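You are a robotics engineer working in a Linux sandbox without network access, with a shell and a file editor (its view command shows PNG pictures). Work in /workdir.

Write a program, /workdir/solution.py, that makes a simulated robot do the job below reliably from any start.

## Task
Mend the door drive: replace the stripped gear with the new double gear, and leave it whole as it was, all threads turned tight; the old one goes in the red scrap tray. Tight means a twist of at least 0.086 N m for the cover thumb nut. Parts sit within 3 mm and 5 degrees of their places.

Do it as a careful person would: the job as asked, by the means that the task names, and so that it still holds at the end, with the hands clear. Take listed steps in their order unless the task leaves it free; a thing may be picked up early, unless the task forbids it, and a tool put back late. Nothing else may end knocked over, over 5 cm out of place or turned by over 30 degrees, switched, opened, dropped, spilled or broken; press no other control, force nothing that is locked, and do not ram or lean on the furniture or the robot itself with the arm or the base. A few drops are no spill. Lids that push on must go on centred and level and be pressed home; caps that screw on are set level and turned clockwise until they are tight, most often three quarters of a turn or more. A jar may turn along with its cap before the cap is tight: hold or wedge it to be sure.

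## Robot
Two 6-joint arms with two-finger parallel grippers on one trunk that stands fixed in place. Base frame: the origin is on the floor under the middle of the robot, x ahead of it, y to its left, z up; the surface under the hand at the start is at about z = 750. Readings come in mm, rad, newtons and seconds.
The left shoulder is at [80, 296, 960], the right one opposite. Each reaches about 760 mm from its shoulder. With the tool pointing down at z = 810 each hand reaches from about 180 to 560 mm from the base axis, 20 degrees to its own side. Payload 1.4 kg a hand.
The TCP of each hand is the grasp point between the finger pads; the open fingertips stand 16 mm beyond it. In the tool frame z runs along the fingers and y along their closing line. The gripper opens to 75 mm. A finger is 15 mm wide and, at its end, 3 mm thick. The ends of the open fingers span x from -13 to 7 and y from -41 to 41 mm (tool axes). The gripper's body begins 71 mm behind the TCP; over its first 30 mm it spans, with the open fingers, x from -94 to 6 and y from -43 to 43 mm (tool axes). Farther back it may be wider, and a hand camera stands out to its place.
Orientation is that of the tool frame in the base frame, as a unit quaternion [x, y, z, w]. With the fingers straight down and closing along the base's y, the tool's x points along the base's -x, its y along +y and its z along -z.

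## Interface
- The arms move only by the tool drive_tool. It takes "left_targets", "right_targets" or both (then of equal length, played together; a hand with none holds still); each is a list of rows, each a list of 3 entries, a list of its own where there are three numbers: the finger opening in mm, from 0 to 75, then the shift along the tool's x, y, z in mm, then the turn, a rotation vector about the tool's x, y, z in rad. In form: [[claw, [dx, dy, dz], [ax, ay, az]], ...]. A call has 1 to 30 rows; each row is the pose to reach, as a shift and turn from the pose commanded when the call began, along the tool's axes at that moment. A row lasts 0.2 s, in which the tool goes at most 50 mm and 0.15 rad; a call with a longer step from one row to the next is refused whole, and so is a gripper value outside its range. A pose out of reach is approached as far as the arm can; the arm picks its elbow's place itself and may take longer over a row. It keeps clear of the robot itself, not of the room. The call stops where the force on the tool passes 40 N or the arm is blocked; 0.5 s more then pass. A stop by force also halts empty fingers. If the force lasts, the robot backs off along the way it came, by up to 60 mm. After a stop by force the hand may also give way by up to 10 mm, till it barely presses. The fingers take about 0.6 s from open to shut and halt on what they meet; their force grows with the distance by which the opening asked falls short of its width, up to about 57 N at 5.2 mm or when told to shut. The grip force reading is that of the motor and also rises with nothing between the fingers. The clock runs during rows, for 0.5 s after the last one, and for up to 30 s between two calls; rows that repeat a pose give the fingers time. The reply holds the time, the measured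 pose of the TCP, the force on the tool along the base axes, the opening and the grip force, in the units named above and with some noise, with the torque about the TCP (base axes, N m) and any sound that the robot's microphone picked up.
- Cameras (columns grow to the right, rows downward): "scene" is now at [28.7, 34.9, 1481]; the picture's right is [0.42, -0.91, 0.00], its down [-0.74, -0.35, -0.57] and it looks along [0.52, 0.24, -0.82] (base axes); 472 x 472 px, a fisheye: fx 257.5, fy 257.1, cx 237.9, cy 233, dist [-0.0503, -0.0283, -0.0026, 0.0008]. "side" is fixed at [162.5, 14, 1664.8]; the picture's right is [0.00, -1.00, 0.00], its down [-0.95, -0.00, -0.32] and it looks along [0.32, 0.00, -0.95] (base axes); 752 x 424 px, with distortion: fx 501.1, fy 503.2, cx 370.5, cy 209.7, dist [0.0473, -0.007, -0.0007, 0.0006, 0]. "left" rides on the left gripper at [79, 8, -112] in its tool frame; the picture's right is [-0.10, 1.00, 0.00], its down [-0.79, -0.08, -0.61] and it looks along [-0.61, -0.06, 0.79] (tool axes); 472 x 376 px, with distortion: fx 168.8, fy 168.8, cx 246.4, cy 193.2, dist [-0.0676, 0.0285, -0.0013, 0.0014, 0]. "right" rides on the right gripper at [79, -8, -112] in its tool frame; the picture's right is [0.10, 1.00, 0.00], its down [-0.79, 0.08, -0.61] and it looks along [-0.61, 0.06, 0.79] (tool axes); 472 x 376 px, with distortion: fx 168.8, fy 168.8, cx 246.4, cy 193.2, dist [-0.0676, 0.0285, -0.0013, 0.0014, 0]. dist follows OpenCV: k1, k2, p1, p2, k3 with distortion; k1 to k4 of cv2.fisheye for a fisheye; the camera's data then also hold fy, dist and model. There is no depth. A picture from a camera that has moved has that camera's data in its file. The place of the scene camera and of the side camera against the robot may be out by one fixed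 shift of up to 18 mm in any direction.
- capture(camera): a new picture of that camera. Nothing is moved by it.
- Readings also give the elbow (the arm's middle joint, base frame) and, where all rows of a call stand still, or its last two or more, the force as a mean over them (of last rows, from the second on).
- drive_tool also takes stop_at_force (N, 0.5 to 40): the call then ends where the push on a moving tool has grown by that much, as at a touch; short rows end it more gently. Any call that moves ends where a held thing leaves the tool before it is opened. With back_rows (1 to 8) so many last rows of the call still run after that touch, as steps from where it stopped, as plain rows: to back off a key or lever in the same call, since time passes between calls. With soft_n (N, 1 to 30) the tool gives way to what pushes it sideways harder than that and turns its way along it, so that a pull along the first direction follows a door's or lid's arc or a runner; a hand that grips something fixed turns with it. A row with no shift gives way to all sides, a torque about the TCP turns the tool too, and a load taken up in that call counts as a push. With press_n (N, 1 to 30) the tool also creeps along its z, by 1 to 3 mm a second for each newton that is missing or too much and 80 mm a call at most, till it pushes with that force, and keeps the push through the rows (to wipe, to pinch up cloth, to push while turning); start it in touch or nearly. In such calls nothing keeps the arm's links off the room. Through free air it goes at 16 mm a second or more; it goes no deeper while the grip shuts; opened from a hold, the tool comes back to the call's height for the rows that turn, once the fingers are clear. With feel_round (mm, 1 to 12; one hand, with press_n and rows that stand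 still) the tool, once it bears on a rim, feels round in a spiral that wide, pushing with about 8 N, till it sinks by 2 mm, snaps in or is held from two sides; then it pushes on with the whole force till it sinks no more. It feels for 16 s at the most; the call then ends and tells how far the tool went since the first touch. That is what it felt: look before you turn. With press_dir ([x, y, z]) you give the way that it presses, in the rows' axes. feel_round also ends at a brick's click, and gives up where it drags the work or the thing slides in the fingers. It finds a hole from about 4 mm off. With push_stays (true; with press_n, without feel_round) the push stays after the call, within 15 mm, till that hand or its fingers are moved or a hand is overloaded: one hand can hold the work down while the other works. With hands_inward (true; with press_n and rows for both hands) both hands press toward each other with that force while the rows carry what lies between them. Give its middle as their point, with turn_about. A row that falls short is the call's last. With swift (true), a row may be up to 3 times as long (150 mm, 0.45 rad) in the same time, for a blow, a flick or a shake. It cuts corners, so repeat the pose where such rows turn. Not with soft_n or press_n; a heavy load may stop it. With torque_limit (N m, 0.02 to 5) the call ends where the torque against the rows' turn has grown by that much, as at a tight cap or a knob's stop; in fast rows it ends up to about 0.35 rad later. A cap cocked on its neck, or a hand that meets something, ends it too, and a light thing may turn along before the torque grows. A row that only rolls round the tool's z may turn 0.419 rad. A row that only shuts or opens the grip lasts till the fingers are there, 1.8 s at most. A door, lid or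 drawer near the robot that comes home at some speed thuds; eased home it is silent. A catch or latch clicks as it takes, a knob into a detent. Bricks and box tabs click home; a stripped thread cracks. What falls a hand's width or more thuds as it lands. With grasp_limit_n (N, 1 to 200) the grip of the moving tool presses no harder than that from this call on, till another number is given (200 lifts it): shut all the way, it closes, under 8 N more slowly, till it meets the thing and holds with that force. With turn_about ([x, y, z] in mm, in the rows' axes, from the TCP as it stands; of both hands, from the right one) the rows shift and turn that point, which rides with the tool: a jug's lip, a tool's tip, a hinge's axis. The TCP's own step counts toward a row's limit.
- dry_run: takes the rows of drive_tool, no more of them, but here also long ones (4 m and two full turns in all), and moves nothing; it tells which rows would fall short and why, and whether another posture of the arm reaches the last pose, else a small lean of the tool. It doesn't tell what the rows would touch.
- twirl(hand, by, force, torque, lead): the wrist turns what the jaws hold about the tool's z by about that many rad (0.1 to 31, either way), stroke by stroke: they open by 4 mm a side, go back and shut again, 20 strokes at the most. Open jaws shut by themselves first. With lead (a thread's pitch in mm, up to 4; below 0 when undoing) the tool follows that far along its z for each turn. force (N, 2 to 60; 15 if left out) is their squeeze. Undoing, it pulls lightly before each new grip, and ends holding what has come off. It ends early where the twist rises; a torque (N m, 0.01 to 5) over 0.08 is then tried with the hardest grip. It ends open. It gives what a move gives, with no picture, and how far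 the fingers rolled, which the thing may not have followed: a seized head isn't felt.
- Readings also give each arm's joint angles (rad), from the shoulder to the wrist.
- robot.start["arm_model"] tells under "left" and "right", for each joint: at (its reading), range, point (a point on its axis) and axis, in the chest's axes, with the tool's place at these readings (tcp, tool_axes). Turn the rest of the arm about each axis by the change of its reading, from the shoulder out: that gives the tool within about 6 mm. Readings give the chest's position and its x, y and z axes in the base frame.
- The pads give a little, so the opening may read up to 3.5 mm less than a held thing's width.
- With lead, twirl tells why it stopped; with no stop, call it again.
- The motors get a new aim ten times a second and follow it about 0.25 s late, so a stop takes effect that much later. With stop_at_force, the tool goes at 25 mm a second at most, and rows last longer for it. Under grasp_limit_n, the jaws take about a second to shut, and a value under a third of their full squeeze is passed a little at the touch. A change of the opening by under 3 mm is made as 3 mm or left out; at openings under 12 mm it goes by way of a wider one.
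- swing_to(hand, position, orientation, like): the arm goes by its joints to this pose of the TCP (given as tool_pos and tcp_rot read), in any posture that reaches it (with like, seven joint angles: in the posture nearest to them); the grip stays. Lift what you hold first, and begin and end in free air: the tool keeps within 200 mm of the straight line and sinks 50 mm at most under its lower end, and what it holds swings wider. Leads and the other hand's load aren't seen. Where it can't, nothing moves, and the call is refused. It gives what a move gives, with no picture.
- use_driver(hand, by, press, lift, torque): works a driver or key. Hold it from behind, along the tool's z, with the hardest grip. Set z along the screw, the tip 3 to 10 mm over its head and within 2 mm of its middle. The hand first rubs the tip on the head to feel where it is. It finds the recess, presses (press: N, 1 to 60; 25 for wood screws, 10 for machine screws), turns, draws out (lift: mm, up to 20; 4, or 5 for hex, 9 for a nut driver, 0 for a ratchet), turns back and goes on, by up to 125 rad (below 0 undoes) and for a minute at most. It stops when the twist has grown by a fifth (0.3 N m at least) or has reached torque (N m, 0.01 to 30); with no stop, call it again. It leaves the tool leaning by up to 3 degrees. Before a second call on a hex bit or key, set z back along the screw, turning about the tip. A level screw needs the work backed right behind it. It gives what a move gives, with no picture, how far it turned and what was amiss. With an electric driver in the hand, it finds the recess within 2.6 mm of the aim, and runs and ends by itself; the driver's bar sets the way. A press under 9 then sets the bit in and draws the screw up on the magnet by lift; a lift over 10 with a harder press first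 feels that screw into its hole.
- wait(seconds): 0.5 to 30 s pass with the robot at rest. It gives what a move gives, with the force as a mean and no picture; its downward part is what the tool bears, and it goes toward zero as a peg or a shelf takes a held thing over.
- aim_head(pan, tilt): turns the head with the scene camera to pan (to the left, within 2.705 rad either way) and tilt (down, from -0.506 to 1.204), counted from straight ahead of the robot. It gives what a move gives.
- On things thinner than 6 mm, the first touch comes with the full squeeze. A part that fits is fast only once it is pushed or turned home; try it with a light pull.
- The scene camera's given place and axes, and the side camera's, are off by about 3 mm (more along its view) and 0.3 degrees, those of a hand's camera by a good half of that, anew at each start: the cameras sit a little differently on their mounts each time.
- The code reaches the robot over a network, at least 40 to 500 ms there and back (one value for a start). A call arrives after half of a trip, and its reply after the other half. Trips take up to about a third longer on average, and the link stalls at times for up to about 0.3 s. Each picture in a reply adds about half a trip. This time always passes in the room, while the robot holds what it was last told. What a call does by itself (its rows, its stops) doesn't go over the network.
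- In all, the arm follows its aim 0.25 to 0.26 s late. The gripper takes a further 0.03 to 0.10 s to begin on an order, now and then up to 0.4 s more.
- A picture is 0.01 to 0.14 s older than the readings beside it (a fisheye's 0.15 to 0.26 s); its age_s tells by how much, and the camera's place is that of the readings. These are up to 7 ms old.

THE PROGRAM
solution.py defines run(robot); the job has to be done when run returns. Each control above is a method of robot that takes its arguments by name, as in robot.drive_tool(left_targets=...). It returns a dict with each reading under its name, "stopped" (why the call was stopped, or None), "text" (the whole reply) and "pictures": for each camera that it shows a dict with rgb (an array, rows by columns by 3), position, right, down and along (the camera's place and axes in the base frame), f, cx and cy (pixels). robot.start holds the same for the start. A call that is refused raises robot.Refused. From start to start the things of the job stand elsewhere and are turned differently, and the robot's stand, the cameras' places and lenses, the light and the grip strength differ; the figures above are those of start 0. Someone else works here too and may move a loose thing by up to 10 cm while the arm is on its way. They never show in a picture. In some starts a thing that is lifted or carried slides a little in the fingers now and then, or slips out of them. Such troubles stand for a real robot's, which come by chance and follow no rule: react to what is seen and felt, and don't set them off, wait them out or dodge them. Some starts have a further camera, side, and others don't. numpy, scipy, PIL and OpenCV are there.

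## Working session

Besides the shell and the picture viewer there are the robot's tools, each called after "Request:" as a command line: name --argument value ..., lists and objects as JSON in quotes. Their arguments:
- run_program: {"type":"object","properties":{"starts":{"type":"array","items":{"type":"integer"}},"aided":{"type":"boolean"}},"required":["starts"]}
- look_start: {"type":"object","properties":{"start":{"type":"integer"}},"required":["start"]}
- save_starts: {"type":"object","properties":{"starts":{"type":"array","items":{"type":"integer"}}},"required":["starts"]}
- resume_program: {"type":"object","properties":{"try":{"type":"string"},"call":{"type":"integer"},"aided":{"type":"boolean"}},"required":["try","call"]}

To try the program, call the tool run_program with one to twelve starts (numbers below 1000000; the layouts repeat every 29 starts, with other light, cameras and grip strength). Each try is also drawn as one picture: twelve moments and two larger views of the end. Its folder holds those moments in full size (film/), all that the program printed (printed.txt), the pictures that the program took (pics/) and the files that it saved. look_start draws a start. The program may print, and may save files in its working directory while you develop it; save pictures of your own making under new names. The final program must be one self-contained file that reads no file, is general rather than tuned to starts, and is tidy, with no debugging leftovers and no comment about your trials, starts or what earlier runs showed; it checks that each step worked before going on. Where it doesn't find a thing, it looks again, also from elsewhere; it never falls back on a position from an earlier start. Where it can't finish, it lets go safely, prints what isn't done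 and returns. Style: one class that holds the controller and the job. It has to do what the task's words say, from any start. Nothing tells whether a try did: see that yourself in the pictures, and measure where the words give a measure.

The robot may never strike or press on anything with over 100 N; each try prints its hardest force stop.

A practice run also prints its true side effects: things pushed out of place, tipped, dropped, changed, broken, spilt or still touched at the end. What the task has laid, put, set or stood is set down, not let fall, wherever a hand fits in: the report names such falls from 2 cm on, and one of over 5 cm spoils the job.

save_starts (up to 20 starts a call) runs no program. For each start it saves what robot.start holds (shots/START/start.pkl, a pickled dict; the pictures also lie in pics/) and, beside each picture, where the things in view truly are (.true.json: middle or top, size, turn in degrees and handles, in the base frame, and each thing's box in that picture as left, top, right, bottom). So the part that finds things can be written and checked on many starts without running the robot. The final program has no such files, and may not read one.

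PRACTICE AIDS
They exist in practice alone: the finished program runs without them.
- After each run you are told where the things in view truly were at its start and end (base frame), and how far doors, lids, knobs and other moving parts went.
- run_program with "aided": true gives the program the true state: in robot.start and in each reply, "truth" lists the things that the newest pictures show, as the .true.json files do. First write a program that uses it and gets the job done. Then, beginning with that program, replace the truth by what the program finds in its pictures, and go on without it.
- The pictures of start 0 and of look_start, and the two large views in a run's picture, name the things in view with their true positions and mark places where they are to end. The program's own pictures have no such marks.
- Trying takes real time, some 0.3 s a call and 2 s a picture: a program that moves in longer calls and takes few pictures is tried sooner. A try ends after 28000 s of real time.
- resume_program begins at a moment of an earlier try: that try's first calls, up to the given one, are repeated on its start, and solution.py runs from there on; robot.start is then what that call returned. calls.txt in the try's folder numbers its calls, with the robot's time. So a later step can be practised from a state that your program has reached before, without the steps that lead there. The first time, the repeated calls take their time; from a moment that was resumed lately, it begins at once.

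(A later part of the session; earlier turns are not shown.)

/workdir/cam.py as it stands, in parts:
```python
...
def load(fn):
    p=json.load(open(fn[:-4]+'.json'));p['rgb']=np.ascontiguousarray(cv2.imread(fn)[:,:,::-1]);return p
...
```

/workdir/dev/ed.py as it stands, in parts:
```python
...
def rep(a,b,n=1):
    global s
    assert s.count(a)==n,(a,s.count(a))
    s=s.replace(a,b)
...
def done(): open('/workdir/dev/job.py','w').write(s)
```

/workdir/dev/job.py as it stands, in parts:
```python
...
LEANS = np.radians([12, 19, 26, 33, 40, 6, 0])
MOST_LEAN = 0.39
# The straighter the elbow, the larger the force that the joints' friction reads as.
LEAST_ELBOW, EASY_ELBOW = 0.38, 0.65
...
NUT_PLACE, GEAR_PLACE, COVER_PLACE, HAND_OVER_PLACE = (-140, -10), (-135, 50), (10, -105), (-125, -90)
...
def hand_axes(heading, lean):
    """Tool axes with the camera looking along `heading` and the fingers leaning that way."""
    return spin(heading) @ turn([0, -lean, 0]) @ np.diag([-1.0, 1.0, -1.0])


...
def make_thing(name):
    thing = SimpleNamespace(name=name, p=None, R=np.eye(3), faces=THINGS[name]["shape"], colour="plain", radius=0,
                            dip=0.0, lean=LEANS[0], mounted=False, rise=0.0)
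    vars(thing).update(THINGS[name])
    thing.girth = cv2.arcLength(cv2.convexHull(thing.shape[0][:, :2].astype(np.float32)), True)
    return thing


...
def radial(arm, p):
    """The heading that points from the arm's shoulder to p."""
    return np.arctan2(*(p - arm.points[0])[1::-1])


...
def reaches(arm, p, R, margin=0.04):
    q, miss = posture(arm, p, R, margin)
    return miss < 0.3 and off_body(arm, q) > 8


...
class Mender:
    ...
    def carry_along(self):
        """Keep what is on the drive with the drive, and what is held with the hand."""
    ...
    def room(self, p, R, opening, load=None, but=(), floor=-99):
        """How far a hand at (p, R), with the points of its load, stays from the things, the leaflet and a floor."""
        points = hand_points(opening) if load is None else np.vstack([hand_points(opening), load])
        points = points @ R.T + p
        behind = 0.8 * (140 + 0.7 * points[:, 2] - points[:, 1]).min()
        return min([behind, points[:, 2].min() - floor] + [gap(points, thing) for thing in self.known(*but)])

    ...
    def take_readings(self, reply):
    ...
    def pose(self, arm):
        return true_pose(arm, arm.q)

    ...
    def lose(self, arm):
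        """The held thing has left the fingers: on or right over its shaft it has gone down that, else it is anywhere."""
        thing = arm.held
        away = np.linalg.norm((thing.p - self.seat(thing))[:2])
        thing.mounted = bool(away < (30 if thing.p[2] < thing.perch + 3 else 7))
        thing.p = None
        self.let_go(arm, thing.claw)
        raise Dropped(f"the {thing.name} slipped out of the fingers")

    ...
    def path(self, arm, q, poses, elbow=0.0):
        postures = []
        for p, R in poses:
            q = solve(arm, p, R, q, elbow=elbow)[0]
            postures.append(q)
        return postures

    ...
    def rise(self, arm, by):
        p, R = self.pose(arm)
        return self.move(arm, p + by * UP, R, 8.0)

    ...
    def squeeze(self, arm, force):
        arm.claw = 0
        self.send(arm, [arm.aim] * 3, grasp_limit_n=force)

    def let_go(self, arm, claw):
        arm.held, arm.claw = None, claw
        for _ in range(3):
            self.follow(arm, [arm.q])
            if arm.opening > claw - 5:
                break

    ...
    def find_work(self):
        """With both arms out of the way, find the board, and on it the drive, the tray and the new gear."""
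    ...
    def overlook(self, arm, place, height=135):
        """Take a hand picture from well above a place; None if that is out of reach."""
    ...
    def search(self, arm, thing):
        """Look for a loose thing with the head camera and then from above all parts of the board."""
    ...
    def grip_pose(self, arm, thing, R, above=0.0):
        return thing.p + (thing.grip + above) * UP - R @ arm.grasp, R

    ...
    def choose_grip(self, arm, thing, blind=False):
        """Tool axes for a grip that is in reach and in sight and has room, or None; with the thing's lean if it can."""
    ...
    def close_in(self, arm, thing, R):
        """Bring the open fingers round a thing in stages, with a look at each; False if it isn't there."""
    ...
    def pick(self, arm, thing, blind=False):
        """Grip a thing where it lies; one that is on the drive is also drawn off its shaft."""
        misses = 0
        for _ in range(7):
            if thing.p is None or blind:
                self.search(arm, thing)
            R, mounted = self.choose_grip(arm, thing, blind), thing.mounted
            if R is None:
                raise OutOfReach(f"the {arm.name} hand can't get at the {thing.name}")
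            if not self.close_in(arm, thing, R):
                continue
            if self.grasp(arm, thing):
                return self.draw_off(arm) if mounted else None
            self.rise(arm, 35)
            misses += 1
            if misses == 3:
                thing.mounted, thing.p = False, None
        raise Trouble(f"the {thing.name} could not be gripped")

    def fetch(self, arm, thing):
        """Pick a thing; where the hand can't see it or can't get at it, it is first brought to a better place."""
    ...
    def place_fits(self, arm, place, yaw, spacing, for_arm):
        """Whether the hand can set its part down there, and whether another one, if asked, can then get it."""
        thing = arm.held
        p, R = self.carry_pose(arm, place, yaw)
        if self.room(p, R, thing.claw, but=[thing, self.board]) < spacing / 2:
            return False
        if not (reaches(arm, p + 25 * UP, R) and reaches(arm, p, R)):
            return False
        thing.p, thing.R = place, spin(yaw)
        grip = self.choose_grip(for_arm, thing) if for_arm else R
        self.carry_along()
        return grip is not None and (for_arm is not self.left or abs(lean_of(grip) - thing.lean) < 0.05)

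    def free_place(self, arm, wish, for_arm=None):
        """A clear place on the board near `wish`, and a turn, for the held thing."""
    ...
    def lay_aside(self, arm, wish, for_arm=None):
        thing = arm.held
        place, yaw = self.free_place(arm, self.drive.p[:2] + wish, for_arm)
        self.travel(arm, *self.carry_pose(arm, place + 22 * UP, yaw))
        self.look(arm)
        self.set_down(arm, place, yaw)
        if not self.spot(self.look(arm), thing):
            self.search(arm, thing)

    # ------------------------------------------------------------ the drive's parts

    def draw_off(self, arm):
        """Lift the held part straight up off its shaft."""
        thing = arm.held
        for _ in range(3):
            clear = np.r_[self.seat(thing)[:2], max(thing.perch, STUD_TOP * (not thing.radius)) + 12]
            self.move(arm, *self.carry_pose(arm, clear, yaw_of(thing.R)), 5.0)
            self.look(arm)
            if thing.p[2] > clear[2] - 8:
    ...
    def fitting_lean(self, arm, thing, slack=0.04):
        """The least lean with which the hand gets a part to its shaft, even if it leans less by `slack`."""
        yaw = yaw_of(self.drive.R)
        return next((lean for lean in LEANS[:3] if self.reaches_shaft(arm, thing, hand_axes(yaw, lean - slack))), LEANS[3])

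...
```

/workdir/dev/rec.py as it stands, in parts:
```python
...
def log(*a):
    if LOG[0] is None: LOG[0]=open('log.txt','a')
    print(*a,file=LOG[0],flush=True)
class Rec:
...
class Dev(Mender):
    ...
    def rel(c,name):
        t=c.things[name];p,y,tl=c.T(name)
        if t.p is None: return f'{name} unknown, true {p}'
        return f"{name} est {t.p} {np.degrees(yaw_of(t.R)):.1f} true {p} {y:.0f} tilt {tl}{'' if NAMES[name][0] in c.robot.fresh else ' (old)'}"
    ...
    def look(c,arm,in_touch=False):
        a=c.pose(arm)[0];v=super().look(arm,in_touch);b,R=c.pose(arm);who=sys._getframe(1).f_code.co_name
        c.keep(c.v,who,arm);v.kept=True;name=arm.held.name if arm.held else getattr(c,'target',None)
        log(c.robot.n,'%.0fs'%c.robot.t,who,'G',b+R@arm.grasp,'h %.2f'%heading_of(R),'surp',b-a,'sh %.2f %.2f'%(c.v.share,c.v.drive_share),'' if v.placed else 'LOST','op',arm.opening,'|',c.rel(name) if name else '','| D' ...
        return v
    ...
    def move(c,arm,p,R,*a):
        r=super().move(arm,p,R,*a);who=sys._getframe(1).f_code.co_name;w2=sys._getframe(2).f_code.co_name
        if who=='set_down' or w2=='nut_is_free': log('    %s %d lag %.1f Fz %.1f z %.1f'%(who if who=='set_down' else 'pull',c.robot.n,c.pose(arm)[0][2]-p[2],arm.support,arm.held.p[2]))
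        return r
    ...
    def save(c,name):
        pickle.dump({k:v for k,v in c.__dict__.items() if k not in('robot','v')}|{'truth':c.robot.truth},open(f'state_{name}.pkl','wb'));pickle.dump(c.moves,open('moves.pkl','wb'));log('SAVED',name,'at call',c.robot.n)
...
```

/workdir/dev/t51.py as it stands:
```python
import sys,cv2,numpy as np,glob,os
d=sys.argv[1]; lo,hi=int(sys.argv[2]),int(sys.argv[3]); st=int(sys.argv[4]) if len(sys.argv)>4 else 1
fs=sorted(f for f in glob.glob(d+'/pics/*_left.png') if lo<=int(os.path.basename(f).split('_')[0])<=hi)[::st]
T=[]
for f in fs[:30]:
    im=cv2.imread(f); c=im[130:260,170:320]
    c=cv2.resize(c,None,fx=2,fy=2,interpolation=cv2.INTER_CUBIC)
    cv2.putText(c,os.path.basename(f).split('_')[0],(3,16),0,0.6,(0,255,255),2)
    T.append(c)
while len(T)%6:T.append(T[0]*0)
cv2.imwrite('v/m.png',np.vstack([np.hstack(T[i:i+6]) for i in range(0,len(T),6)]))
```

View /workdir/v/m.png

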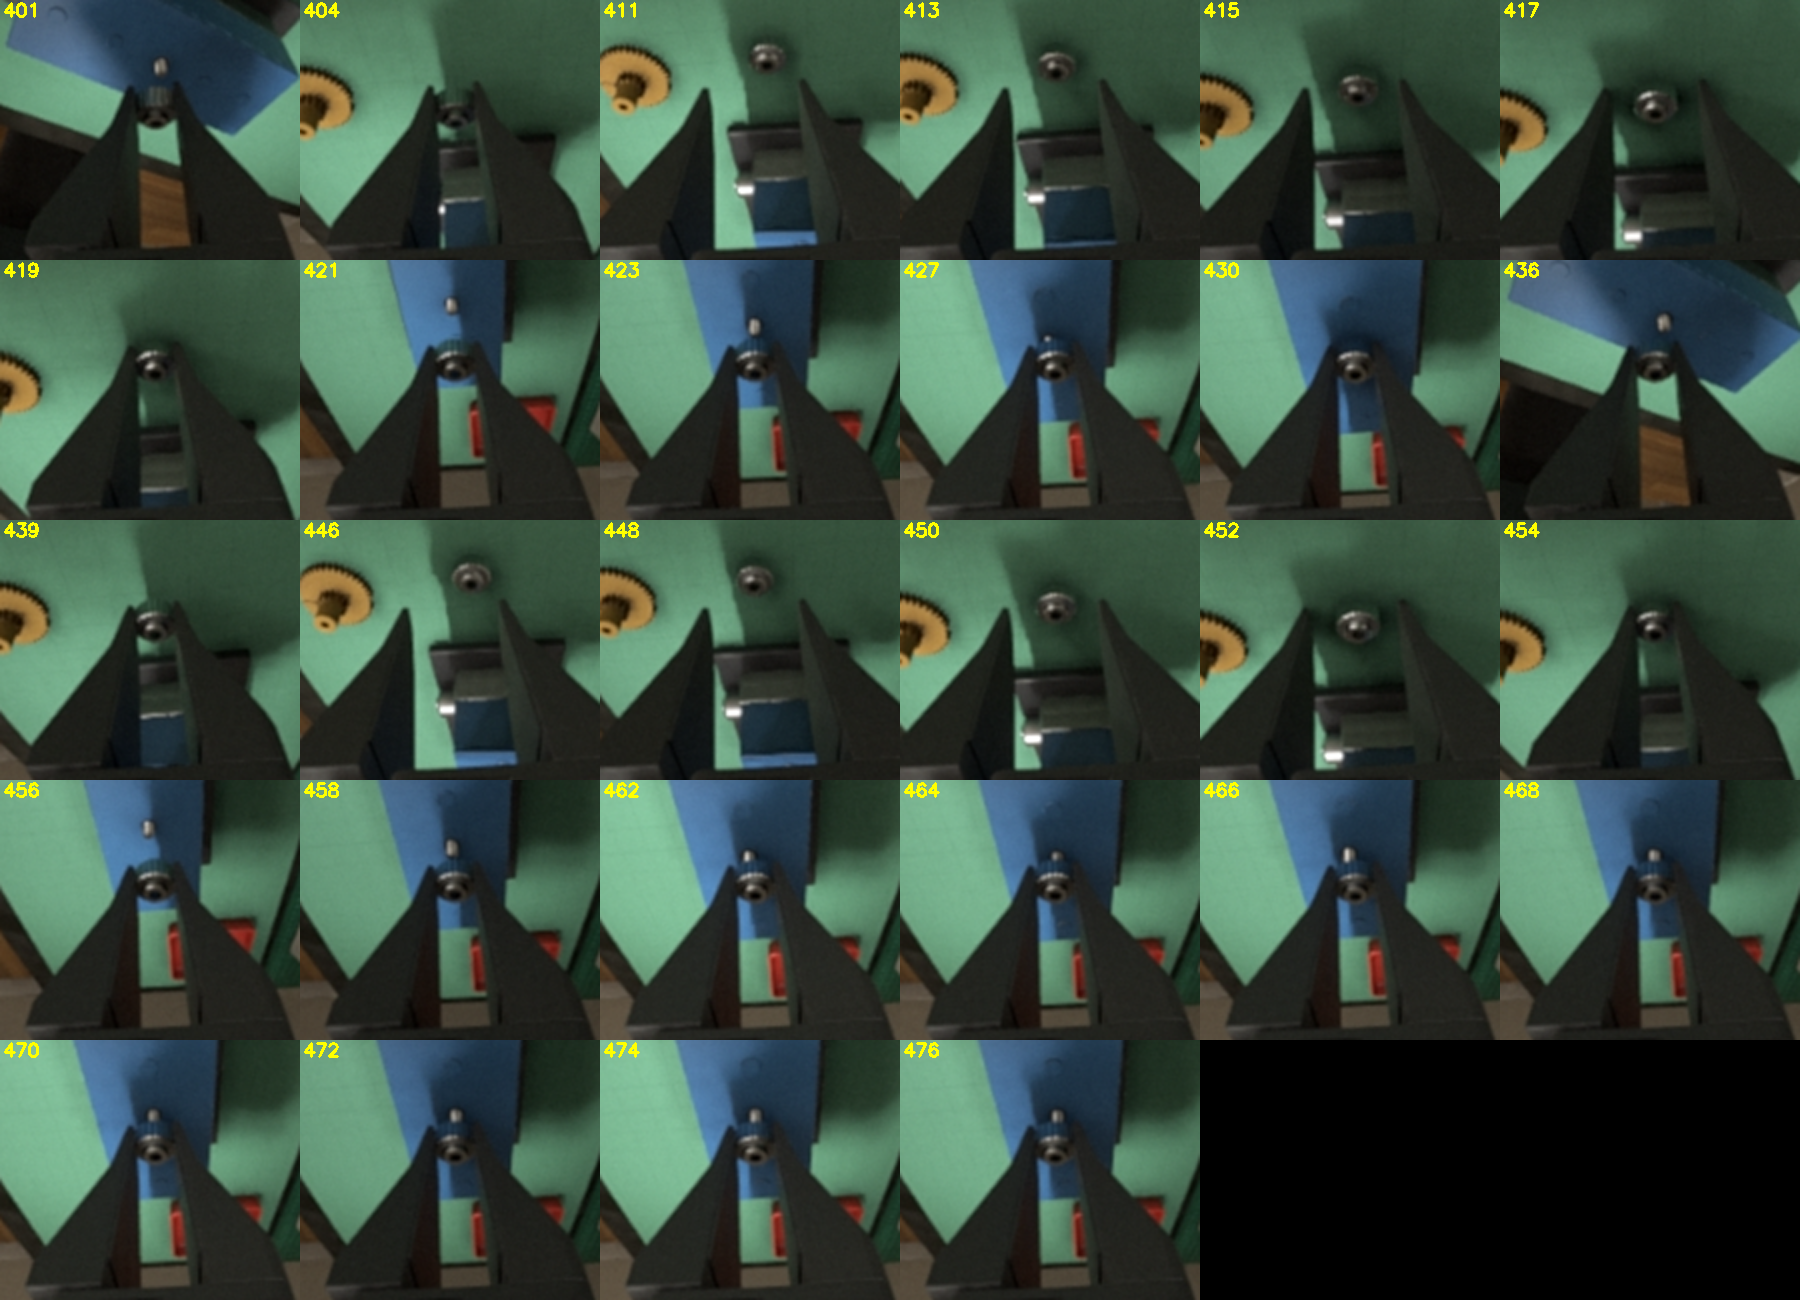

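```bash
cd /workdir; python dev/t51.py runs/030_start264 95 175
```

```text
(no output)
```

View /workdir/v/m.png

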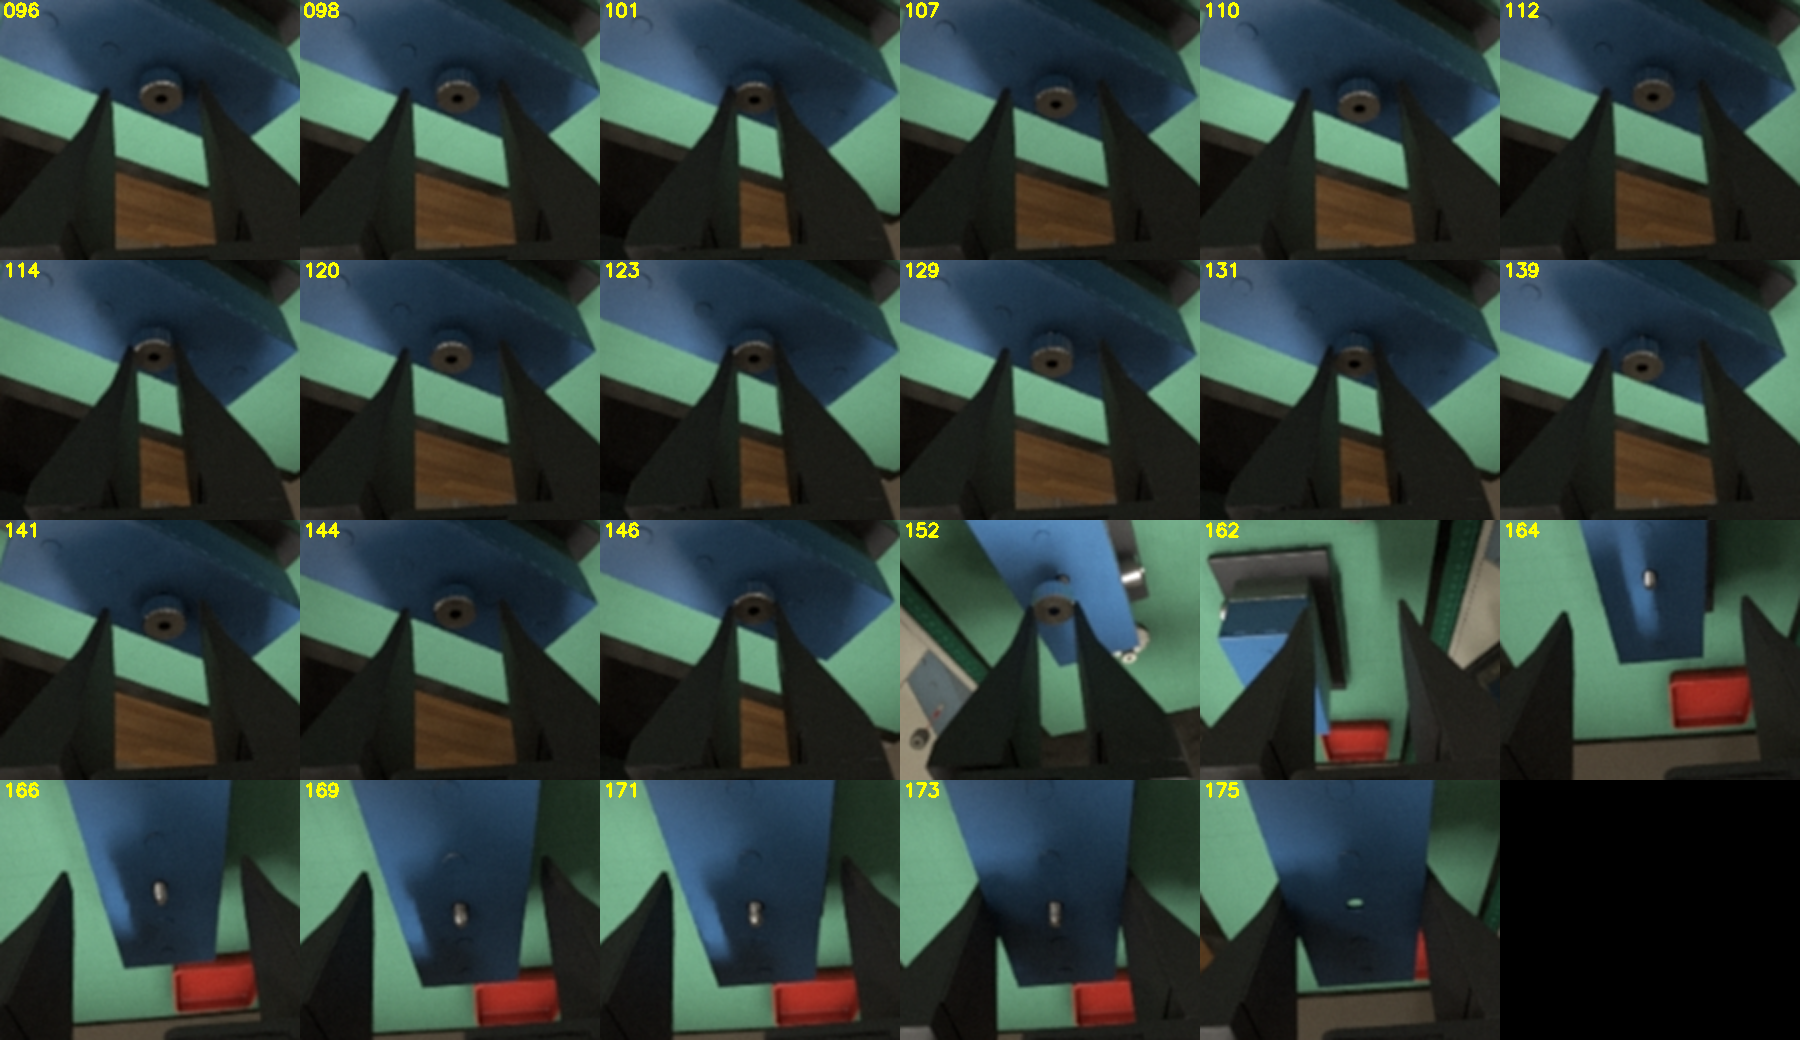

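```bash
cd /workdir; ls runs | cut -c1-3 | sort | uniq -c | tr '\n' ' '; echo; grep -H -i "slipped" runs/0[12]*/printed.txt runs/030*/printed.txt | cut -c1-120; cat dev/rec.py; cat dev/build.py
```

```text
      1 003       2 004       1 005       1 006       1 007       1 008       1 009       1 010       4 011       4 012       4 013      12 014       1 015       1 016       4 017       1 018      12 019       3 020      12 021       4 022      12 023       1 024       1 025      12 026      12 027      12 028      12 029      12 030 
runs/019_start46/printed.txt:the nut slipped out of the fingers
runs/019_start55/printed.txt:the cover slipped out of the fingers
runs/021_start15/printed.txt:the cover slipped out of the fingers
runs/021_start61/printed.txt:the cover slipped out of the fingers
runs/021_start75/printed.txt:the nut slipped out of the fingers
runs/022_start50/printed.txt:the cover slipped out of the fingers
runs/025_start96/printed.txt:    raise Dropped(f"the {thing.name} slipped out of the fingers")
runs/025_start96/printed.txt:job.Dropped: the nut slipped out of the fingers
runs/028_start214/printed.txt:the nut slipped out of the fingers
runs/028_start221/printed.txt:the old gear slipped out of the fingers
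runs/029_start224/printed.txt:the cover slipped out of the fingers
runs/030_start256/printed.txt:the nut slipped out of the fingers
runs/030_start264/printed.txt:the nut slipped out of the fingers
runs/030_start264/printed.txt:the nut slipped out of the fingers
"""dev wrapper: logs calls, truth and views"""
import sys,os,pickle,time,traceback,numpy as np
np.set_printoptions(precision=1,suppress=True,linewidth=220)
from job import *
import job
NAMES={'nut':('cover thumb nut',6.5),'cover':('drive cover',17),'output gear':('output gear',9),'old gear':('stripped gear',12.5),'new gear':('double gear',12.5),'drive':('door drive',38),'tray':('scrap tray',9)}
LOG=[None]
def log(*a):
    if LOG[0] is None: LOG[0]=open('log.txt','a')
    print(*a,file=LOG[0],flush=True)
class Rec:
    def __init__(s,robot,n=0): s._r=robot;s.start=robot.start;s.Refused=robot.Refused;s.n=n;s.truth={};s.fresh=set();s.t=0;s.last=robot.start;s.see(robot.start)
    def see(s,r):
        if r.get('pictures'): s.fresh=set();s.pic=list(r['pictures'].values())[0]['rgb']
        for t in r.get('truth',[]) or []: s.truth[t['name']]=t;s.fresh.add(t['name'])
        s.t=r.get('time_s',s.t)
    def __getattr__(s,k):
        f=getattr(s._r,k)
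        def g(**a):
            try: r=f(**a)
            except s.Refused as e: log('REFUSED',k,e);raise
            s.n+=1;s.see(r)
            if 'left_opening' in r: s.last=r
            if r.get('stopped'): log('   STOP',s.n,r['stopped'])
            for l in r['text'].split('\n'):
                if l.strip() and not l.startswith(('time_s','left_','right_','chest','head','stops so far','stopped in row','taken','left joints','right joints')): log('   TEXT',s.n,l[:300])
            return r
        return g
class Dev(Mender):
    moves=[];depth=0
    def T(c,name):
        k,h=NAMES[name];t=c.robot.truth
        if k not in t or 'drive board' not in t: return np.full(3,np.nan),np.nan,np.nan
        b=t['drive board'];B=spin(np.radians(b['yaw']))
        return (np.array(t[k]['centre'])-b['centre'])@B-[0,0,h+4],wrap(t[k]['yaw']-b['yaw'],360),t[k]['tilt']
    def rel(c,name):
        t=c.things[name];p,y,tl=c.T(name)
        if t.p is None: return f'{name} unknown, true {p}'
        return f"{name} est {t.p} {np.degrees(yaw_of(t.R)):.1f} true {p} {y:.0f} tilt {tl}{'' if NAMES[name][0] in c.robot.fresh else ' (old)'}"
    def keep(c,v,tag,arm=None):
        d={k:getattr(v,k) for k in('p','R','f','c','dist','fisheye','free')};d['rgb']=c.robot.pic;d['prior']=getattr(v,'prior',None)
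        d['truth']={n:c.T(n) for n in NAMES};d['things']={k:(None if t.p is None else t.p.copy(),t.R.copy(),t.mounted) for k,t in c.things.items()}
        if arm: d.update(arm=arm.name,opening=arm.opening,held=arm.held and arm.held.name,eye=(arm.eye,arm.eye_axes),q=arm.q,bend=bend(arm,arm.q),hold=getattr(arm,'hold',None))
        os.makedirs('views',exist_ok=True);pickle.dump(d,open(f'views/{c.robot.n:04d}_{tag}.pkl','wb'))
    def snap(c,arm):
        v=c.v=super().snap(arm);v.prior=(v.p,v.R);v.arm=arm;v.kept=False;return v
    def head_view(c):
        v=super().head_view();c.keep(v,'head');return v
    def look(c,arm,in_touch=False):
        a=c.pose(arm)[0];v=super().look(arm,in_touch);b,R=c.pose(arm);who=sys._getframe(1).f_code.co_name
        c.keep(c.v,who,arm);v.kept=True;name=arm.held.name if arm.held else getattr(c,'target',None)
        log(c.robot.n,'%.0fs'%c.robot.t,who,'G',b+R@arm.grasp,'h %.2f'%heading_of(R),'surp',b-a,'sh %.2f %.2f'%(c.v.share,c.v.drive_share),'' if v.placed else 'LOST','op',arm.opening,'|',c.rel(name) if name else '','| D',c.drive.p[:2],'%.1f'%np.degrees(yaw_of(c.drive.R)),c.T('drive')[0][:2],c.T('drive')[1])
        return v
    def spot(c,view,thing,*a,**k):
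        r=super().spot(view,thing,*a,**k);who=sys._getframe(1).f_code.co_name;x=''
        if not getattr(view,'kept',True):
            c.keep(view,who,view.arm);view.kept=True;b,R=c.pose(view.arm);x=f'{c.robot.n} {who} G {b+R@view.arm.grasp} op {view.arm.opening}'
        log('    spot',r,c.rel(thing.name),x);return r
    def gauge_hold(c,*a):
        r=super().gauge_hold(*a)
        if len(a)<2: log('    gauge',r)
        return r
    def move(c,arm,p,R,*a):
        r=super().move(arm,p,R,*a);who=sys._getframe(1).f_code.co_name;w2=sys._getframe(2).f_code.co_name
        if who=='set_down' or w2=='nut_is_free': log('    %s %d lag %.1f Fz %.1f z %.1f'%(who if who=='set_down' else 'pull',c.robot.n,c.pose(arm)[0][2]-p[2],arm.support,arm.held.p[2]))
        return r
    def send(c,arm,aims,**o):
        q0,a0=arm.q,arm.aim
        try: return super().send(arm,aims,**o)
        finally:
            r=c.robot.last;c.moves.append((c.robot.n,arm.name,sys._getframe(1).f_code.co_name,sys._getframe(2).f_code.co_name,q0,a0,np.array(aims),arm.q,r[arm.name+'_contact_force'],r[arm.name+'_ft_torque'],r[arm.name+'_finger_force'],arm.opening))
    def turn_nut(c,arm,b,*x,**k):
        a=c.heading(arm);r=super().turn_nut(arm,b,*x,**k);log('    turn %.2f>%.2f got %.2f tw %.3f lag'%(a,b,c.heading(arm),arm.twist),(arm.aim-arm.q)*1e3,'op',arm.opening,'rise %.1f turns %.2f'%(c.nut.rise,c.turns),'off',c.nut.p-c.seat(c.nut),'F',c.robot.last['left_contact_force'],c.robot.last['left_finger_force']);return r
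    def gear_in_tray(c):
        r=super().gear_in_tray();log('    in tray',r);return r
    def tighten(c,*a):
        r=super().tighten(*a);log('    tighten',a[1:],r);return r
    def pick(c,arm,thing,*a,**k): c.target=thing.name;return super().pick(arm,thing,*a,**k)
    def save(c,name):
        pickle.dump({k:v for k,v in c.__dict__.items() if k not in('robot','v')}|{'truth':c.robot.truth},open(f'state_{name}.pkl','wb'));pickle.dump(c.moves,open('moves.pkl','wb'));log('SAVED',name,'at call',c.robot.n)
    def steps(c):
        def w(i,n,f):
            def g():
                log('=====',n)
                try: f()
                except Exception: log(traceback.format_exc());raise
                finally: c.save(str(i))
                log('   ',' | '.join(f'{k} {c.T(k)[0]} {c.T(k)[1]:.0f} {c.T(k)[2]}' for k in NAMES))
            return g
        return [(n,w(i,n,f)) for i,(n,f) in enumerate(super().steps())][getattr(c,'first',0):getattr(c,'upto',99)]
def restore(cls,robot,fn,n):
    c=cls.__new__(cls);d=pickle.load(open(fn,'rb'));robot=Rec(robot,n);robot.truth=d.pop('truth')|robot.truth;c.__dict__.update(d);c.robot=robot;c.body.name='robot';c.body.shape=BODY;c.turns=d.get('turns',d.get('thread_turns'))
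    for n,t in c.things.items(): vars(t).update(THINGS[n])
    c.take_readings(robot.start);return c
def start_no(): return int(os.getcwd().split('start')[-1])
j=open('/workdir/dev/job.py').read()
r=open('/workdir/dev/rec.py').read().replace('from job import *\n','').replace('import job\n','')
r=r[:r.index('def restore')]
open('/workdir/solution.py','w').write(j[:j.index('\ndef run(robot)')]+'\n'+r+"def run(robot):\n    c=Dev(Rec(robot));c.target='nut';c.run()\n")
```

```bash
cd /workdir; for r in 019_start46 021_start75 030_start256 028_start221 029_start224; do echo == $r; head -12 runs/$r/printed.txt | cut -c1-100 | tr '\n' '|'; echo; [ -f runs/$r/log.txt ] && grep -n -i -B3 -A6 "left the tool" runs/$r/log.txt | cut -c1-220 | head -24; done
```

```text
== 019_start46
Done: find the drive.|Done: take off the nut.|Done: take off the cover.|Done: take out the output gear.|Done: take out the stripped gear.|Done: fit the new gear.|Done: fit the output gear.|Done: fit the cover.|the nut slipped out of the fingers|Traceback (most recent call last):|  File "<frozen runpy>", line 203, in _run_module_as_main|  File "<frozen runpy>", line 88, in _run_code|
218-    spot True nut est [-136.6   43.7    1.4] 0.1 true [-137.2   42.4   -0.5] -106 tilt 0 324 close_in G [-139.2   42.2    9.4] op 39.7
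219-    spot True nut est [-136.3   43.1    1.1] 0.1 true [-137.2   42.4   -0.5] -106 tilt 0 326 close_in G [-136.3   44.1   12.9] op 39.7
220-    spot True nut est [-134.3   43.2    1.6] -76.7 true [-135.8   42.4    0.5] -106 tilt 0 328 grasp G [-134.7   44.5   14.3] op 16.6
221:   STOP 329 stopped in row 13 (left hand): the held thing left the tool; the commanded pose is now the measured one
222:   TEXT 329 stopped in row 13 (left hand): the held thing left the tool; the commanded pose is now the measured one
223-    spot True nut est [-112.3   46.7   -0. ] -47.3 true [-111.    47.4   -0.5] -92 tilt 0 
224-335 528s overlook G [-113.4   41.8   99.1] h 0.00 surp [ 0.  -3.3  1.8] sh 0.81 0.68  op 38.0 | nut est [-112.3   46.7   -0. ] -47.3 true [-111.    47.4   -0.5] -92 tilt 0 | D [-1.2 27. ] 0.2 [-4.9 29. ] 1.0
225-    spot True nut est [-110.3   46.2    0.1] -47.3 true [-111.    47.4   -0.5] -92 tilt 0 
226-Traceback (most recent call last):
227-  File "/workdir/dev/rec.py", line 85, in g
228-    try: f()
== 021_start75
Done: find the drive.|Done: take off the nut.|Done: take off the cover.|Done: take out the output gear.|Done: take out the stripped gear.|Done: fit the new gear.|Done: fit the output gear.|Done: fit the cover.|the nut slipped out of the fingers|The nut took 6.2 turns, against 6.0 to undo it, and 0.13 N m.|Done: screw the nut tight.|Stopped: the right arm was stopped on its way: stopped in row 6 (right hand): the force on the tool |
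187-    spot True nut est [-145.5   41.2   -2.3] -0.0 true [-146.4   40.3   -0.5] -108 tilt 0 278 close_in G [-150.1   40.8    5.8] op 36.9
188-    spot True nut est [-144.7   41.1   -2.6] -0.0 true [-146.4   40.3   -0.5] -108 tilt 0 280 close_in G [-148.5   40.2    5.8] op 36.9
189-    spot False nut est [-144.7   40.6   -2.6] -6.7 true [-145.7   39.6    0.5] -109 tilt 1 283 grasp G [-145.4   40.7    6.8] op 16.6
190:   STOP 284 stopped in row 5 (left hand): the held thing left the tool; the commanded pose is now the measured one
191-    spot True nut est [-145.1   38.9   -0. ] -6.9 true [-145.    40.3   -0.5] -115 tilt 0 
192-289 492s overlook G [-144.7   37.2   98.4] h 0.00 surp [0.9 0.1 0.3] sh 0.97 0.93  op 38.0 | nut est [-145.1   38.9   -0. ] -6.9 true [-145.    40.3   -0.5] -115 tilt 0 | D [-0.7 30. ] 0.1 [-1.4 29.7] 0.0
193-    spot True nut est [-145.9   40.2   -0.7] -6.9 true [-145.    40.3   -0.5] -115 tilt 0 
194-291 494s close_in G [-148.3   40.1   32.4] h -0.12 surp [-0.4 -0.1 -0.1] sh 0.94 1.00  op 38.0 | nut est [-145.9   40.2   -0.7] -6.9 true [-145.    40.3   -0.5] -115 tilt 0 | D [-0.7 30. ] 0.1 [-1.4 29.7] 0.0
195-    spot True nut est [-144.6   41.1   -2.7] -6.9 true [-145.    40.3   -0.5] -115 tilt 0 
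196-    spot True nut est [-144.1   41.5   -3.1] -6.9 true [-145.    40.3   -0.5] -115 tilt 0 293 close_in G [-147.8   41.1   14.9] op 38.0
== 030_start256
Done: find the drive.|Done: take off the nut.|Done: take off the cover.|Done: take out the output gear.|Done: take out the stripped gear.|Done: fit the new gear.|Done: fit the output gear.|Done: fit the cover.|the nut slipped out of the fingers|The nut took 6.6 turns, against 6.0 to undo it, and 0.29 N m.|Done: screw the nut tight.|Done: put the stripped gear in the tray.|
== 028_start221
Done: find the drive.|Done: take off the nut.|Done: take off the cover.|Done: take out the output gear.|Done: take out the stripped gear.|Done: fit the new gear.|Done: fit the output gear.|Done: fit the cover.|The nut took 6.7 turns, against 6.0 to undo it, and 0.22 N m.|Done: screw the nut tight.|the old gear slipped out of the fingers|Done: put the stripped gear in the tray.|
== 029_start224
Done: find the drive.|Done: take off the nut.|the cover slipped out of the fingers|Done: take off the cover.|Done: take out the output gear.|Done: take out the stripped gear.|Done: fit the new gear.|Done: fit the output gear.|Done: fit the cover.|The nut took 6.2 turns, against 6.0 to undo it, and 0.26 N m.|Done: screw the nut tight.|Done: put the stripped gear in the tray.|
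70-110 259s grasp G [-1.1 28.8 48.7] h -0.00 surp [-0.1  0.3 -0.3] sh 1.00 1.00  op 53.6 | cover est [-0.  29.2 33. ] 0.2 true [-1.4 28.3 33. ] 0 tilt 0 | D [-0.  29.2] 0.2 [-1.4 29.7] 0.0
71-112 264s draw_off G [-2.9 27.9 96. ] h 0.00 surp [-0.1  0.2 -2.4] sh 0.99 0.98  op 53.6 | cover est [-2.1 28.1 80.4] 0.2 true [-2.8 28.3 80. ] 0 tilt 1 | D [-0.1 29.2] 0.3 [-1.4 29.7] 0.0
72-    spot False tray est [209.9  64.2  -0. ] 3.1 true [205.8  61.5   0. ] 0 tilt 0 
73:   STOP 114 stopped in row 16 (left hand): the held thing left the tool; the commanded pose is now the measured one
74-    spot True cover est [ 11.9 -84.   -0. ] 2.3 true [  6.4 -87.    0. ] 1 tilt 0 
75-121 292s overlook G [ 12.6 -76.   94.8] h 0.01 surp [ 2.4  7.5 -2.1] sh 0.80 0.57  op 74.8 | cover est [ 11.9 -84.   -0. ] 2.3 true [  6.4 -87.    0. ] 1 tilt 0 | D [-0.  29.4] 0.3 [-1.4 29.7] 0.0
76-    spot True cover est [  8.  -87.4  -2.6] 0.8 true [  6.4 -87.    0. ] 1 tilt 0 
77-123 294s close_in G [  8.  -83.3  50.8] h 0.02 surp [ 0.   3.5 -2.5] sh 0.77 0.49  op 74.8 | cover est [  8.  -87.4  -2.6] 0.8 true [  6.4 -87.    0. ] 1 tilt 0 | D [-0.  29.5] 0.3 [-1.4 29.7] 0.0
78-    spot True cover est [  7.8 -88.4  -5.1] 0.9 true [  6.4 -87.    0. ] 1 tilt 0 
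79-    spot True cover est [  8.  -90.3  -5.1] 0.9 true [  6.4 -87.    0. ] 1 tilt 0 125 close_in G [  7.5 -88.6  23. ] op 74.8
```

```bash
cd /workdir; ls runs/029_start224 | tr '\n' ' '; ls -d runs/029* runs/026* | tr '\n' ' '; ls shots | tr '\n' ' '; cat > dev/t52.py <<'E'
import sys,pickle,numpy as np
sys.path.insert(0,'/workdir/dev')
from job import *
np.set_printoptions(precision=2,suppress=True,linewidth=200)
import glob
for r in sorted(glob.glob('/workdir/runs/029*'))[:12:2]:
    d=pickle.load(open(r+'/state_7.pkl','rb'));arm=d['left']
    print(r[-8:],'shoulder',arm.points[0],'nut',d['things']['nut'].p)
    if r==sorted(glob.glob('/workdir/runs/029*'))[0]: print(arm.limits)
    for place in [(-140,20),(-125,-60),(-200,0),(-60,-70)]:
        p=np.r_[place,9.0];a=radial(arm,p);out=[]
        for dh in (-1.9,-1.57,-1.2,1.2,1.57,1.9):
            ok=[int(np.degrees(l)) for l in np.radians(np.arange(-50,51,5)) if reaches(arm,p-hand_axes(a+dh,l)@arm.grasp,hand_axes(a+dh,l))]
            out.append(f'{dh}:{(ok[0],ok[-1],len(ok)) if ok else None}')
        print('  ',place,int(np.linalg.norm((p-arm.points[0])[:2])),*out)
E
python dev/t52.py
```

```text
calls.txt film film.png log.txt moves.pkl pics printed.txt solution.py state_0.pkl state_1.pkl state_2.pkl state_3.pkl state_4.pkl state_5.pkl state_6.pkl state_7.pkl state_8.pkl state_9.pkl views runs/026_start119 runs/026_start121 runs/026_start123 runs/026_start125 runs/026_start127 runs/026_start130 runs/026_start132 runs/026_start133 runs/026_start136 runs/026_start137 runs/026_start140 runs/026_start142 runs/029_start205 runs/029_start209 runs/029_start214 runs/029_start215 runs/029_start218 runs/029_start221 runs/029_start224 runs/029_start225 runs/029_start226 runs/029_start227 runs/029_start228 runs/029_start243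 0 1 10 11 12 13 14 15 16 17 18 19 2 20 21 22 23 24 25 26 27 28 29 3 30 31 4 5 6 7 8 9 start205 shoulder [-382.27  -22.32  162.32] nut [-36.36 -67.08  -1.93]
[[-2.54 -1.5   0.38 -1.5   0.07 -2.02]
 [ 2.98  2.02  3.01  1.5   3.07  2.02]]
   (-140, 20) 245 -1.9:(10, 14, 2) -1.57:(5, 35, 7) -1.2:(-25, 50, 16) 1.2:(-50, -5, 10) 1.57:(-50, 10, 13) 1.9:(-50, 20, 15)
   (-125, -60) 260 -1.9:None -1.57:None -1.2:(50, 50, 1) 1.2:(-50, -5, 10) 1.57:(-50, -5, 10) 1.9:(-50, -14, 8)
   (-200, 0) 183 -1.9:None -1.57:None -1.2:None 1.2:(-50, -10, 9) 1.57:(-50, -20, 7) 1.9:None
   (-60, -70) 325 -1.9:(14, 14, 1) -1.57:(14, 40, 6) -1.2:(14, 50, 8) 1.2:(-50, -5, 10) 1.57:(-50, 0, 11) 1.9:(-50, 5, 12)
start214 shoulder [-436.1   -79.9   163.31] nut [-143.66   11.8    -0.06]
   (-140, 20) 312 -1.9:(-50, 10, 13) -1.57:(-50, 40, 19) -1.2:(-50, 50, 21) 1.2:(-50, 50, 21) 1.57:(-50, 50, 21) 1.9:(-50, 25, 16)
   (-125, -60) 311 -1.9:(-50, 10, 8) -1.57:(-40, 40, 17) -1.2:(-50, 50, 21) 1.2:(-50, 14, 14) 1.57:(-50, 20, 15) 1.9:(-50, 25, 16)
   (-200, 0) 249 -1.9:(-14, 10, 6) -1.57:(-50, 35, 18) -1.2:(-50, 50, 21) 1.2:(-50, 10, 13) 1.57:(-50, 45, 20) 1.9:(-50, 25, 16)
   (-60, -70) 376 -1.9:(-50, 10, 13) -1.57:(-50, 40, 19) -1.2:(-50, 50, 21) 1.2:(-40, 35, 16) 1.57:(-50, 50, 21) 1.9:(-50, 29, 17)
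start218 shoulder [-480.92  -83.2   165.35] nut [-144.75   23.79   -0.36]
   (-140, 20) 356 -1.9:(-50, 20, 15) -1.57:(-50, 50, 21) -1.2:(-45, 50, 20) 1.2:(-45, 50, 20) 1.57:(-50, 50, 21) 1.9:(-50, 20, 15)
   (-125, -60) 356 -1.9:(-50, 20, 15) -1.57:(-50, 45, 20) -1.2:(-45, 50, 20) 1.2:(-45, 45, 19) 1.57:(-50, 50, 21) 1.9:(-50, 20, 15)
   (-200, 0) 292 -1.9:(-50, 20, 15) -1.57:(-50, 45, 20) -1.2:(-50, 50, 21) 1.2:(-50, 50, 21) 1.57:(-50, 45, 20) 1.9:(-50, 20, 15)
   (-60, -70) 421 -1.9:(-50, 20, 15) -1.57:(-50, 50, 21) -1.2:(-29, 50, 17) 1.2:(-29, 50, 17) 1.57:(-50, 50, 21) 1.9:(-50, 20, 15)
start224 shoulder [-485.97  -14.86  154.28] nut [-144.47   22.4    -0.67]
   (-140, 20) 347 -1.9:(-50, 14, 14) -1.57:(-50, 40, 19) -1.2:(-50, 50, 21) 1.2:(-50, 35, 18) 1.57:(-50, 45, 20) 1.9:(-50, 14, 14)
   (-125, -60) 363 -1.9:(0, 20, 5) -1.57:(0, 45, 10) -1.2:(-10, 50, 13) 1.2:(-50, 0, 11) 1.57:(-50, 5, 12) 1.9:(-50, 14, 14)
   (-200, 0) 286 -1.9:(5, 14, 3) -1.57:(0, 35, 8) -1.2:(-14, 50, 14) 1.2:(-50, 0, 11) 1.57:(-50, 5, 12) 1.9:(-50, 14, 14)
   (-60, -70) 429 -1.9:(-50, 20, 15) -1.57:(-50, 50, 21) -1.2:(-40, 50, 19) 1.2:(-40, 14, 12) 1.57:(-50, 50, 21) 1.9:(-50, 20, 15)
start226 shoulder [-430.8   -77.11  162.98] nut [-144.83   13.28    1.64]
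   (-140, 20) 306 -1.9:(-50, 14, 14) -1.57:(-50, 40, 19) -1.2:(-50, 50, 21) 1.2:(-50, 50, 21) 1.57:(-50, 45, 20) 1.9:(-50, 20, 15)
   (-125, -60) 306 -1.9:(-20, 14, 8) -1.57:(-50, 40, 19) -1.2:(-50, 50, 21) 1.2:(-50, 10, 13) 1.57:(-50, 25, 16) 1.9:(-50, 20, 15)
   (-200, 0) 243 -1.9:(-14, 14, 7) -1.57:(-50, 35, 18) -1.2:(-50, 50, 21) 1.2:(-50, 10, 13) 1.57:(-50, 40, 19) 1.9:(-50, 20, 15)
   (-60, -70) 370 -1.9:(-50, 20, 15) -1.57:(-50, 45, 20) -1.2:(-45, 50, 20) 1.2:(-45, 35, 17) 1.57:(-50, 50, 21) 1.9:(-50, 20, 15)
start228 shoulder [-481.68  -24.45  159.9 ] nut [-147.91   23.04   -0.46]
   (-140, 20) 344 -1.9:(-50, 14, 14) -1.57:(-50, 45, 20) -1.2:(-50, 50, 21) 1.2:(-50, 50, 21) 1.57:(-50, 45, 20) 1.9:(-50, 20, 15)
   (-125, -60) 358 -1.9:(-10, 14, 6) -1.57:(-20, 45, 14) -1.2:(-50, 50, 21) 1.2:(-50, 5, 12) 1.57:(-50, 14, 14) 1.9:(-50, 20, 15)
   (-200, 0) 282 -1.9:(0, 14, 4) -1.57:(-14, 40, 12) -1.2:(-50, 50, 21) 1.2:(-50, 0, 11) 1.57:(-50, 14, 14) 1.9:(-50, 20, 15)
   (-60, -70) 424 -1.9:(-50, 20, 15) -1.57:(-50, 50, 21) -1.2:(-35, 50, 18) 1.2:(-35, 29, 14) 1.57:(-50, 50, 21) 1.9:(-50, 20, 15)
```

Request:
save_starts --starts '[264]'

```text
shots/264: start.pkl, pics/000_scene.true.json, pics/000_right.true.json, pics/000_left.true.json, pics/000_side.true.json
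```

```bash
cd /workdir/dev; cat ed.py; cat > /tmp/e.py <<'E'
from ed import *
rep("""MOST_LEAN = 0.39
""","""MOST_LEAN, TIPPING_LEAN = 0.39, 0.68
""",1)
rep("""dip=0.0, lean=LEANS[0], mounted=False, rise=0.0)""","""dip=0.0, lean=LEANS[0], mounted=False, rise=0.0, fallen=False, upside_down=False)""",1)
rep("""        thing.p = None
        self.let_go(arm, thing.claw)
        raise Dropped""","""        thing.p, thing.fallen = None, thing.fallen or not thing.mounted
        self.let_go(arm, thing.claw)
        raise Dropped""",1)
rep("""        grip = self.choose_grip(for_arm, thing) if for_arm else R
        self.carry_along()
        return grip is not None and (""","""        grip = self.choose_grip(for_arm, thing) if for_arm else R
        if thing.upside_down and self.tipping_heading(arm, thing) is None:
            grip = None
        self.carry_along()
        return grip is not None and (""",1)
rep("""    # ------------------------------------------------------------ the drive's parts
""","""    def tipping_heading(self, arm, thing):
        \"\"\"A heading at which the hand can lean far back and far ahead over a loose part, or None.\"\"\"
        for heading in radial(arm, thing.p) + np.array([1.2, -1.2, 1.5, -1.5]):
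            poses = [self.grip_pose(arm, thing, hand_axes(heading, way * TIPPING_LEAN)) for way in (-1, 0, 1)]
            if all(reaches(arm, p, R) and self.room(p, R, thing.claw, but=[thing, self.board]) > 8 for p, R in poses):
                return heading
        return None

    def tip(self, arm, thing, R, heights):
        \"\"\"Lean the hand to the axes R just over a loose part's place, and take it down through the heights.\"\"\"
        self.move(arm, *self.grip_pose(arm, thing, R, heights[0]))
        self.look(arm)
        for above in heights[1:]:
            p = self.grip_pose(arm, thing, R, above)[0]
            self.move(arm, p, R, 5.0)
            self.look(arm, in_touch=True)
            if self.pose(arm)[0][2] < self.grip_pose(arm, thing, R, 2)[0][2]:
                break

    def turn_over(self, arm, thing):
        \"\"\"Tip a loose part onto its side, and from there onto its other face.\"\"\"
        thing.upside_down, heading = False, self.tipping_heading(arm, thing)
        if heading is None or not self.close_in(arm, thing, hand_axes(heading, -TIPPING_LEAN)):
            return
        thing.p = thing.p * [1, 1, 0]
        for on_side in (False, True):
            if on_side:
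                self.tip(arm, thing, hand_axes(heading, -TIPPING_LEAN), (7, 1, -2, -5))
            self.squeeze(arm, thing.squeeze)
            if abs(arm.opening - thing.width) < 2.5:
                self.rise(arm, 14)
                self.tip(arm, thing, hand_axes(heading, TIPPING_LEAN), (14, 5, 0, -3, -6))
            self.let_go(arm, thing.claw)
        self.rise(arm, 35)

    # ------------------------------------------------------------ the drive's parts
""",1)
rep("""        for _ in range(7):
            try:
                thing.lean = self.fitting_lean(arm, thing, slack)
""","""        for attempt in range(9):
            try:
                thing.lean = self.fitting_lean(arm, thing, slack)
""",1)
rep("""                    self.draw_off(arm)
                self.lay_aside(arm, wish, arm)
""","""                    self.draw_off(arm)
                thing.upside_down = thing is self.nut and thing.fallen and attempt % 3 == 1
                self.lay_aside(arm, wish, arm)
                if thing.upside_down:
                    self.turn_over(arm, thing)
""",1)
done()
E
PYTHONPATH=. python /tmp/e.py
cat > ../solution.py <<'E'
import sys,pickle
sys.path.insert(0,'/workdir/dev')
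from rec import *
def run(robot):
    real=robot.start
    r=Rec(robot,126);r.start=pickle.load(open('/workdir/shots/264/start.pkl','rb'))
    c=Dev(r);c.target='nut';c.take_readings(real)
    for a in (c.left,c.right): a.aim=a.q
    print(real['text'][:400])
    a=c.left;c.let_go(a,38);c.rise(a,70)
    c.find_work();c.turns=6.0
    n=c.nut;n.mounted=False;n.p=None;n.fallen=True
    c.overlook(a,c.drive.p-[60,0,0])
    c.search(a,n);print(c.rel('nut'));c.save('a')
    c.fetch(a,n);n.upside_down=True;c.lay_aside(a,NUT_PLACE,a);print(c.rel('nut'));c.save('b')
    log('=== turn over');c.turn_over(a,n);c.look(a);print(c.rel('nut'));c.save('c')
E
```

```text
s=open('/workdir/dev/job.py').read()
def rep(a,b,n=1):
    global s
    assert s.count(a)==n,(a,s.count(a))
    s=s.replace(a,b)
def between(a,b,new):
    global s
    assert s.count(a)==1,(a,s.count(a))
    i=s.index(a);j=s.index(b,i)
    s=s[:i]+new+s[j:]
def done(): open('/workdir/dev/job.py','w').write(s)
```

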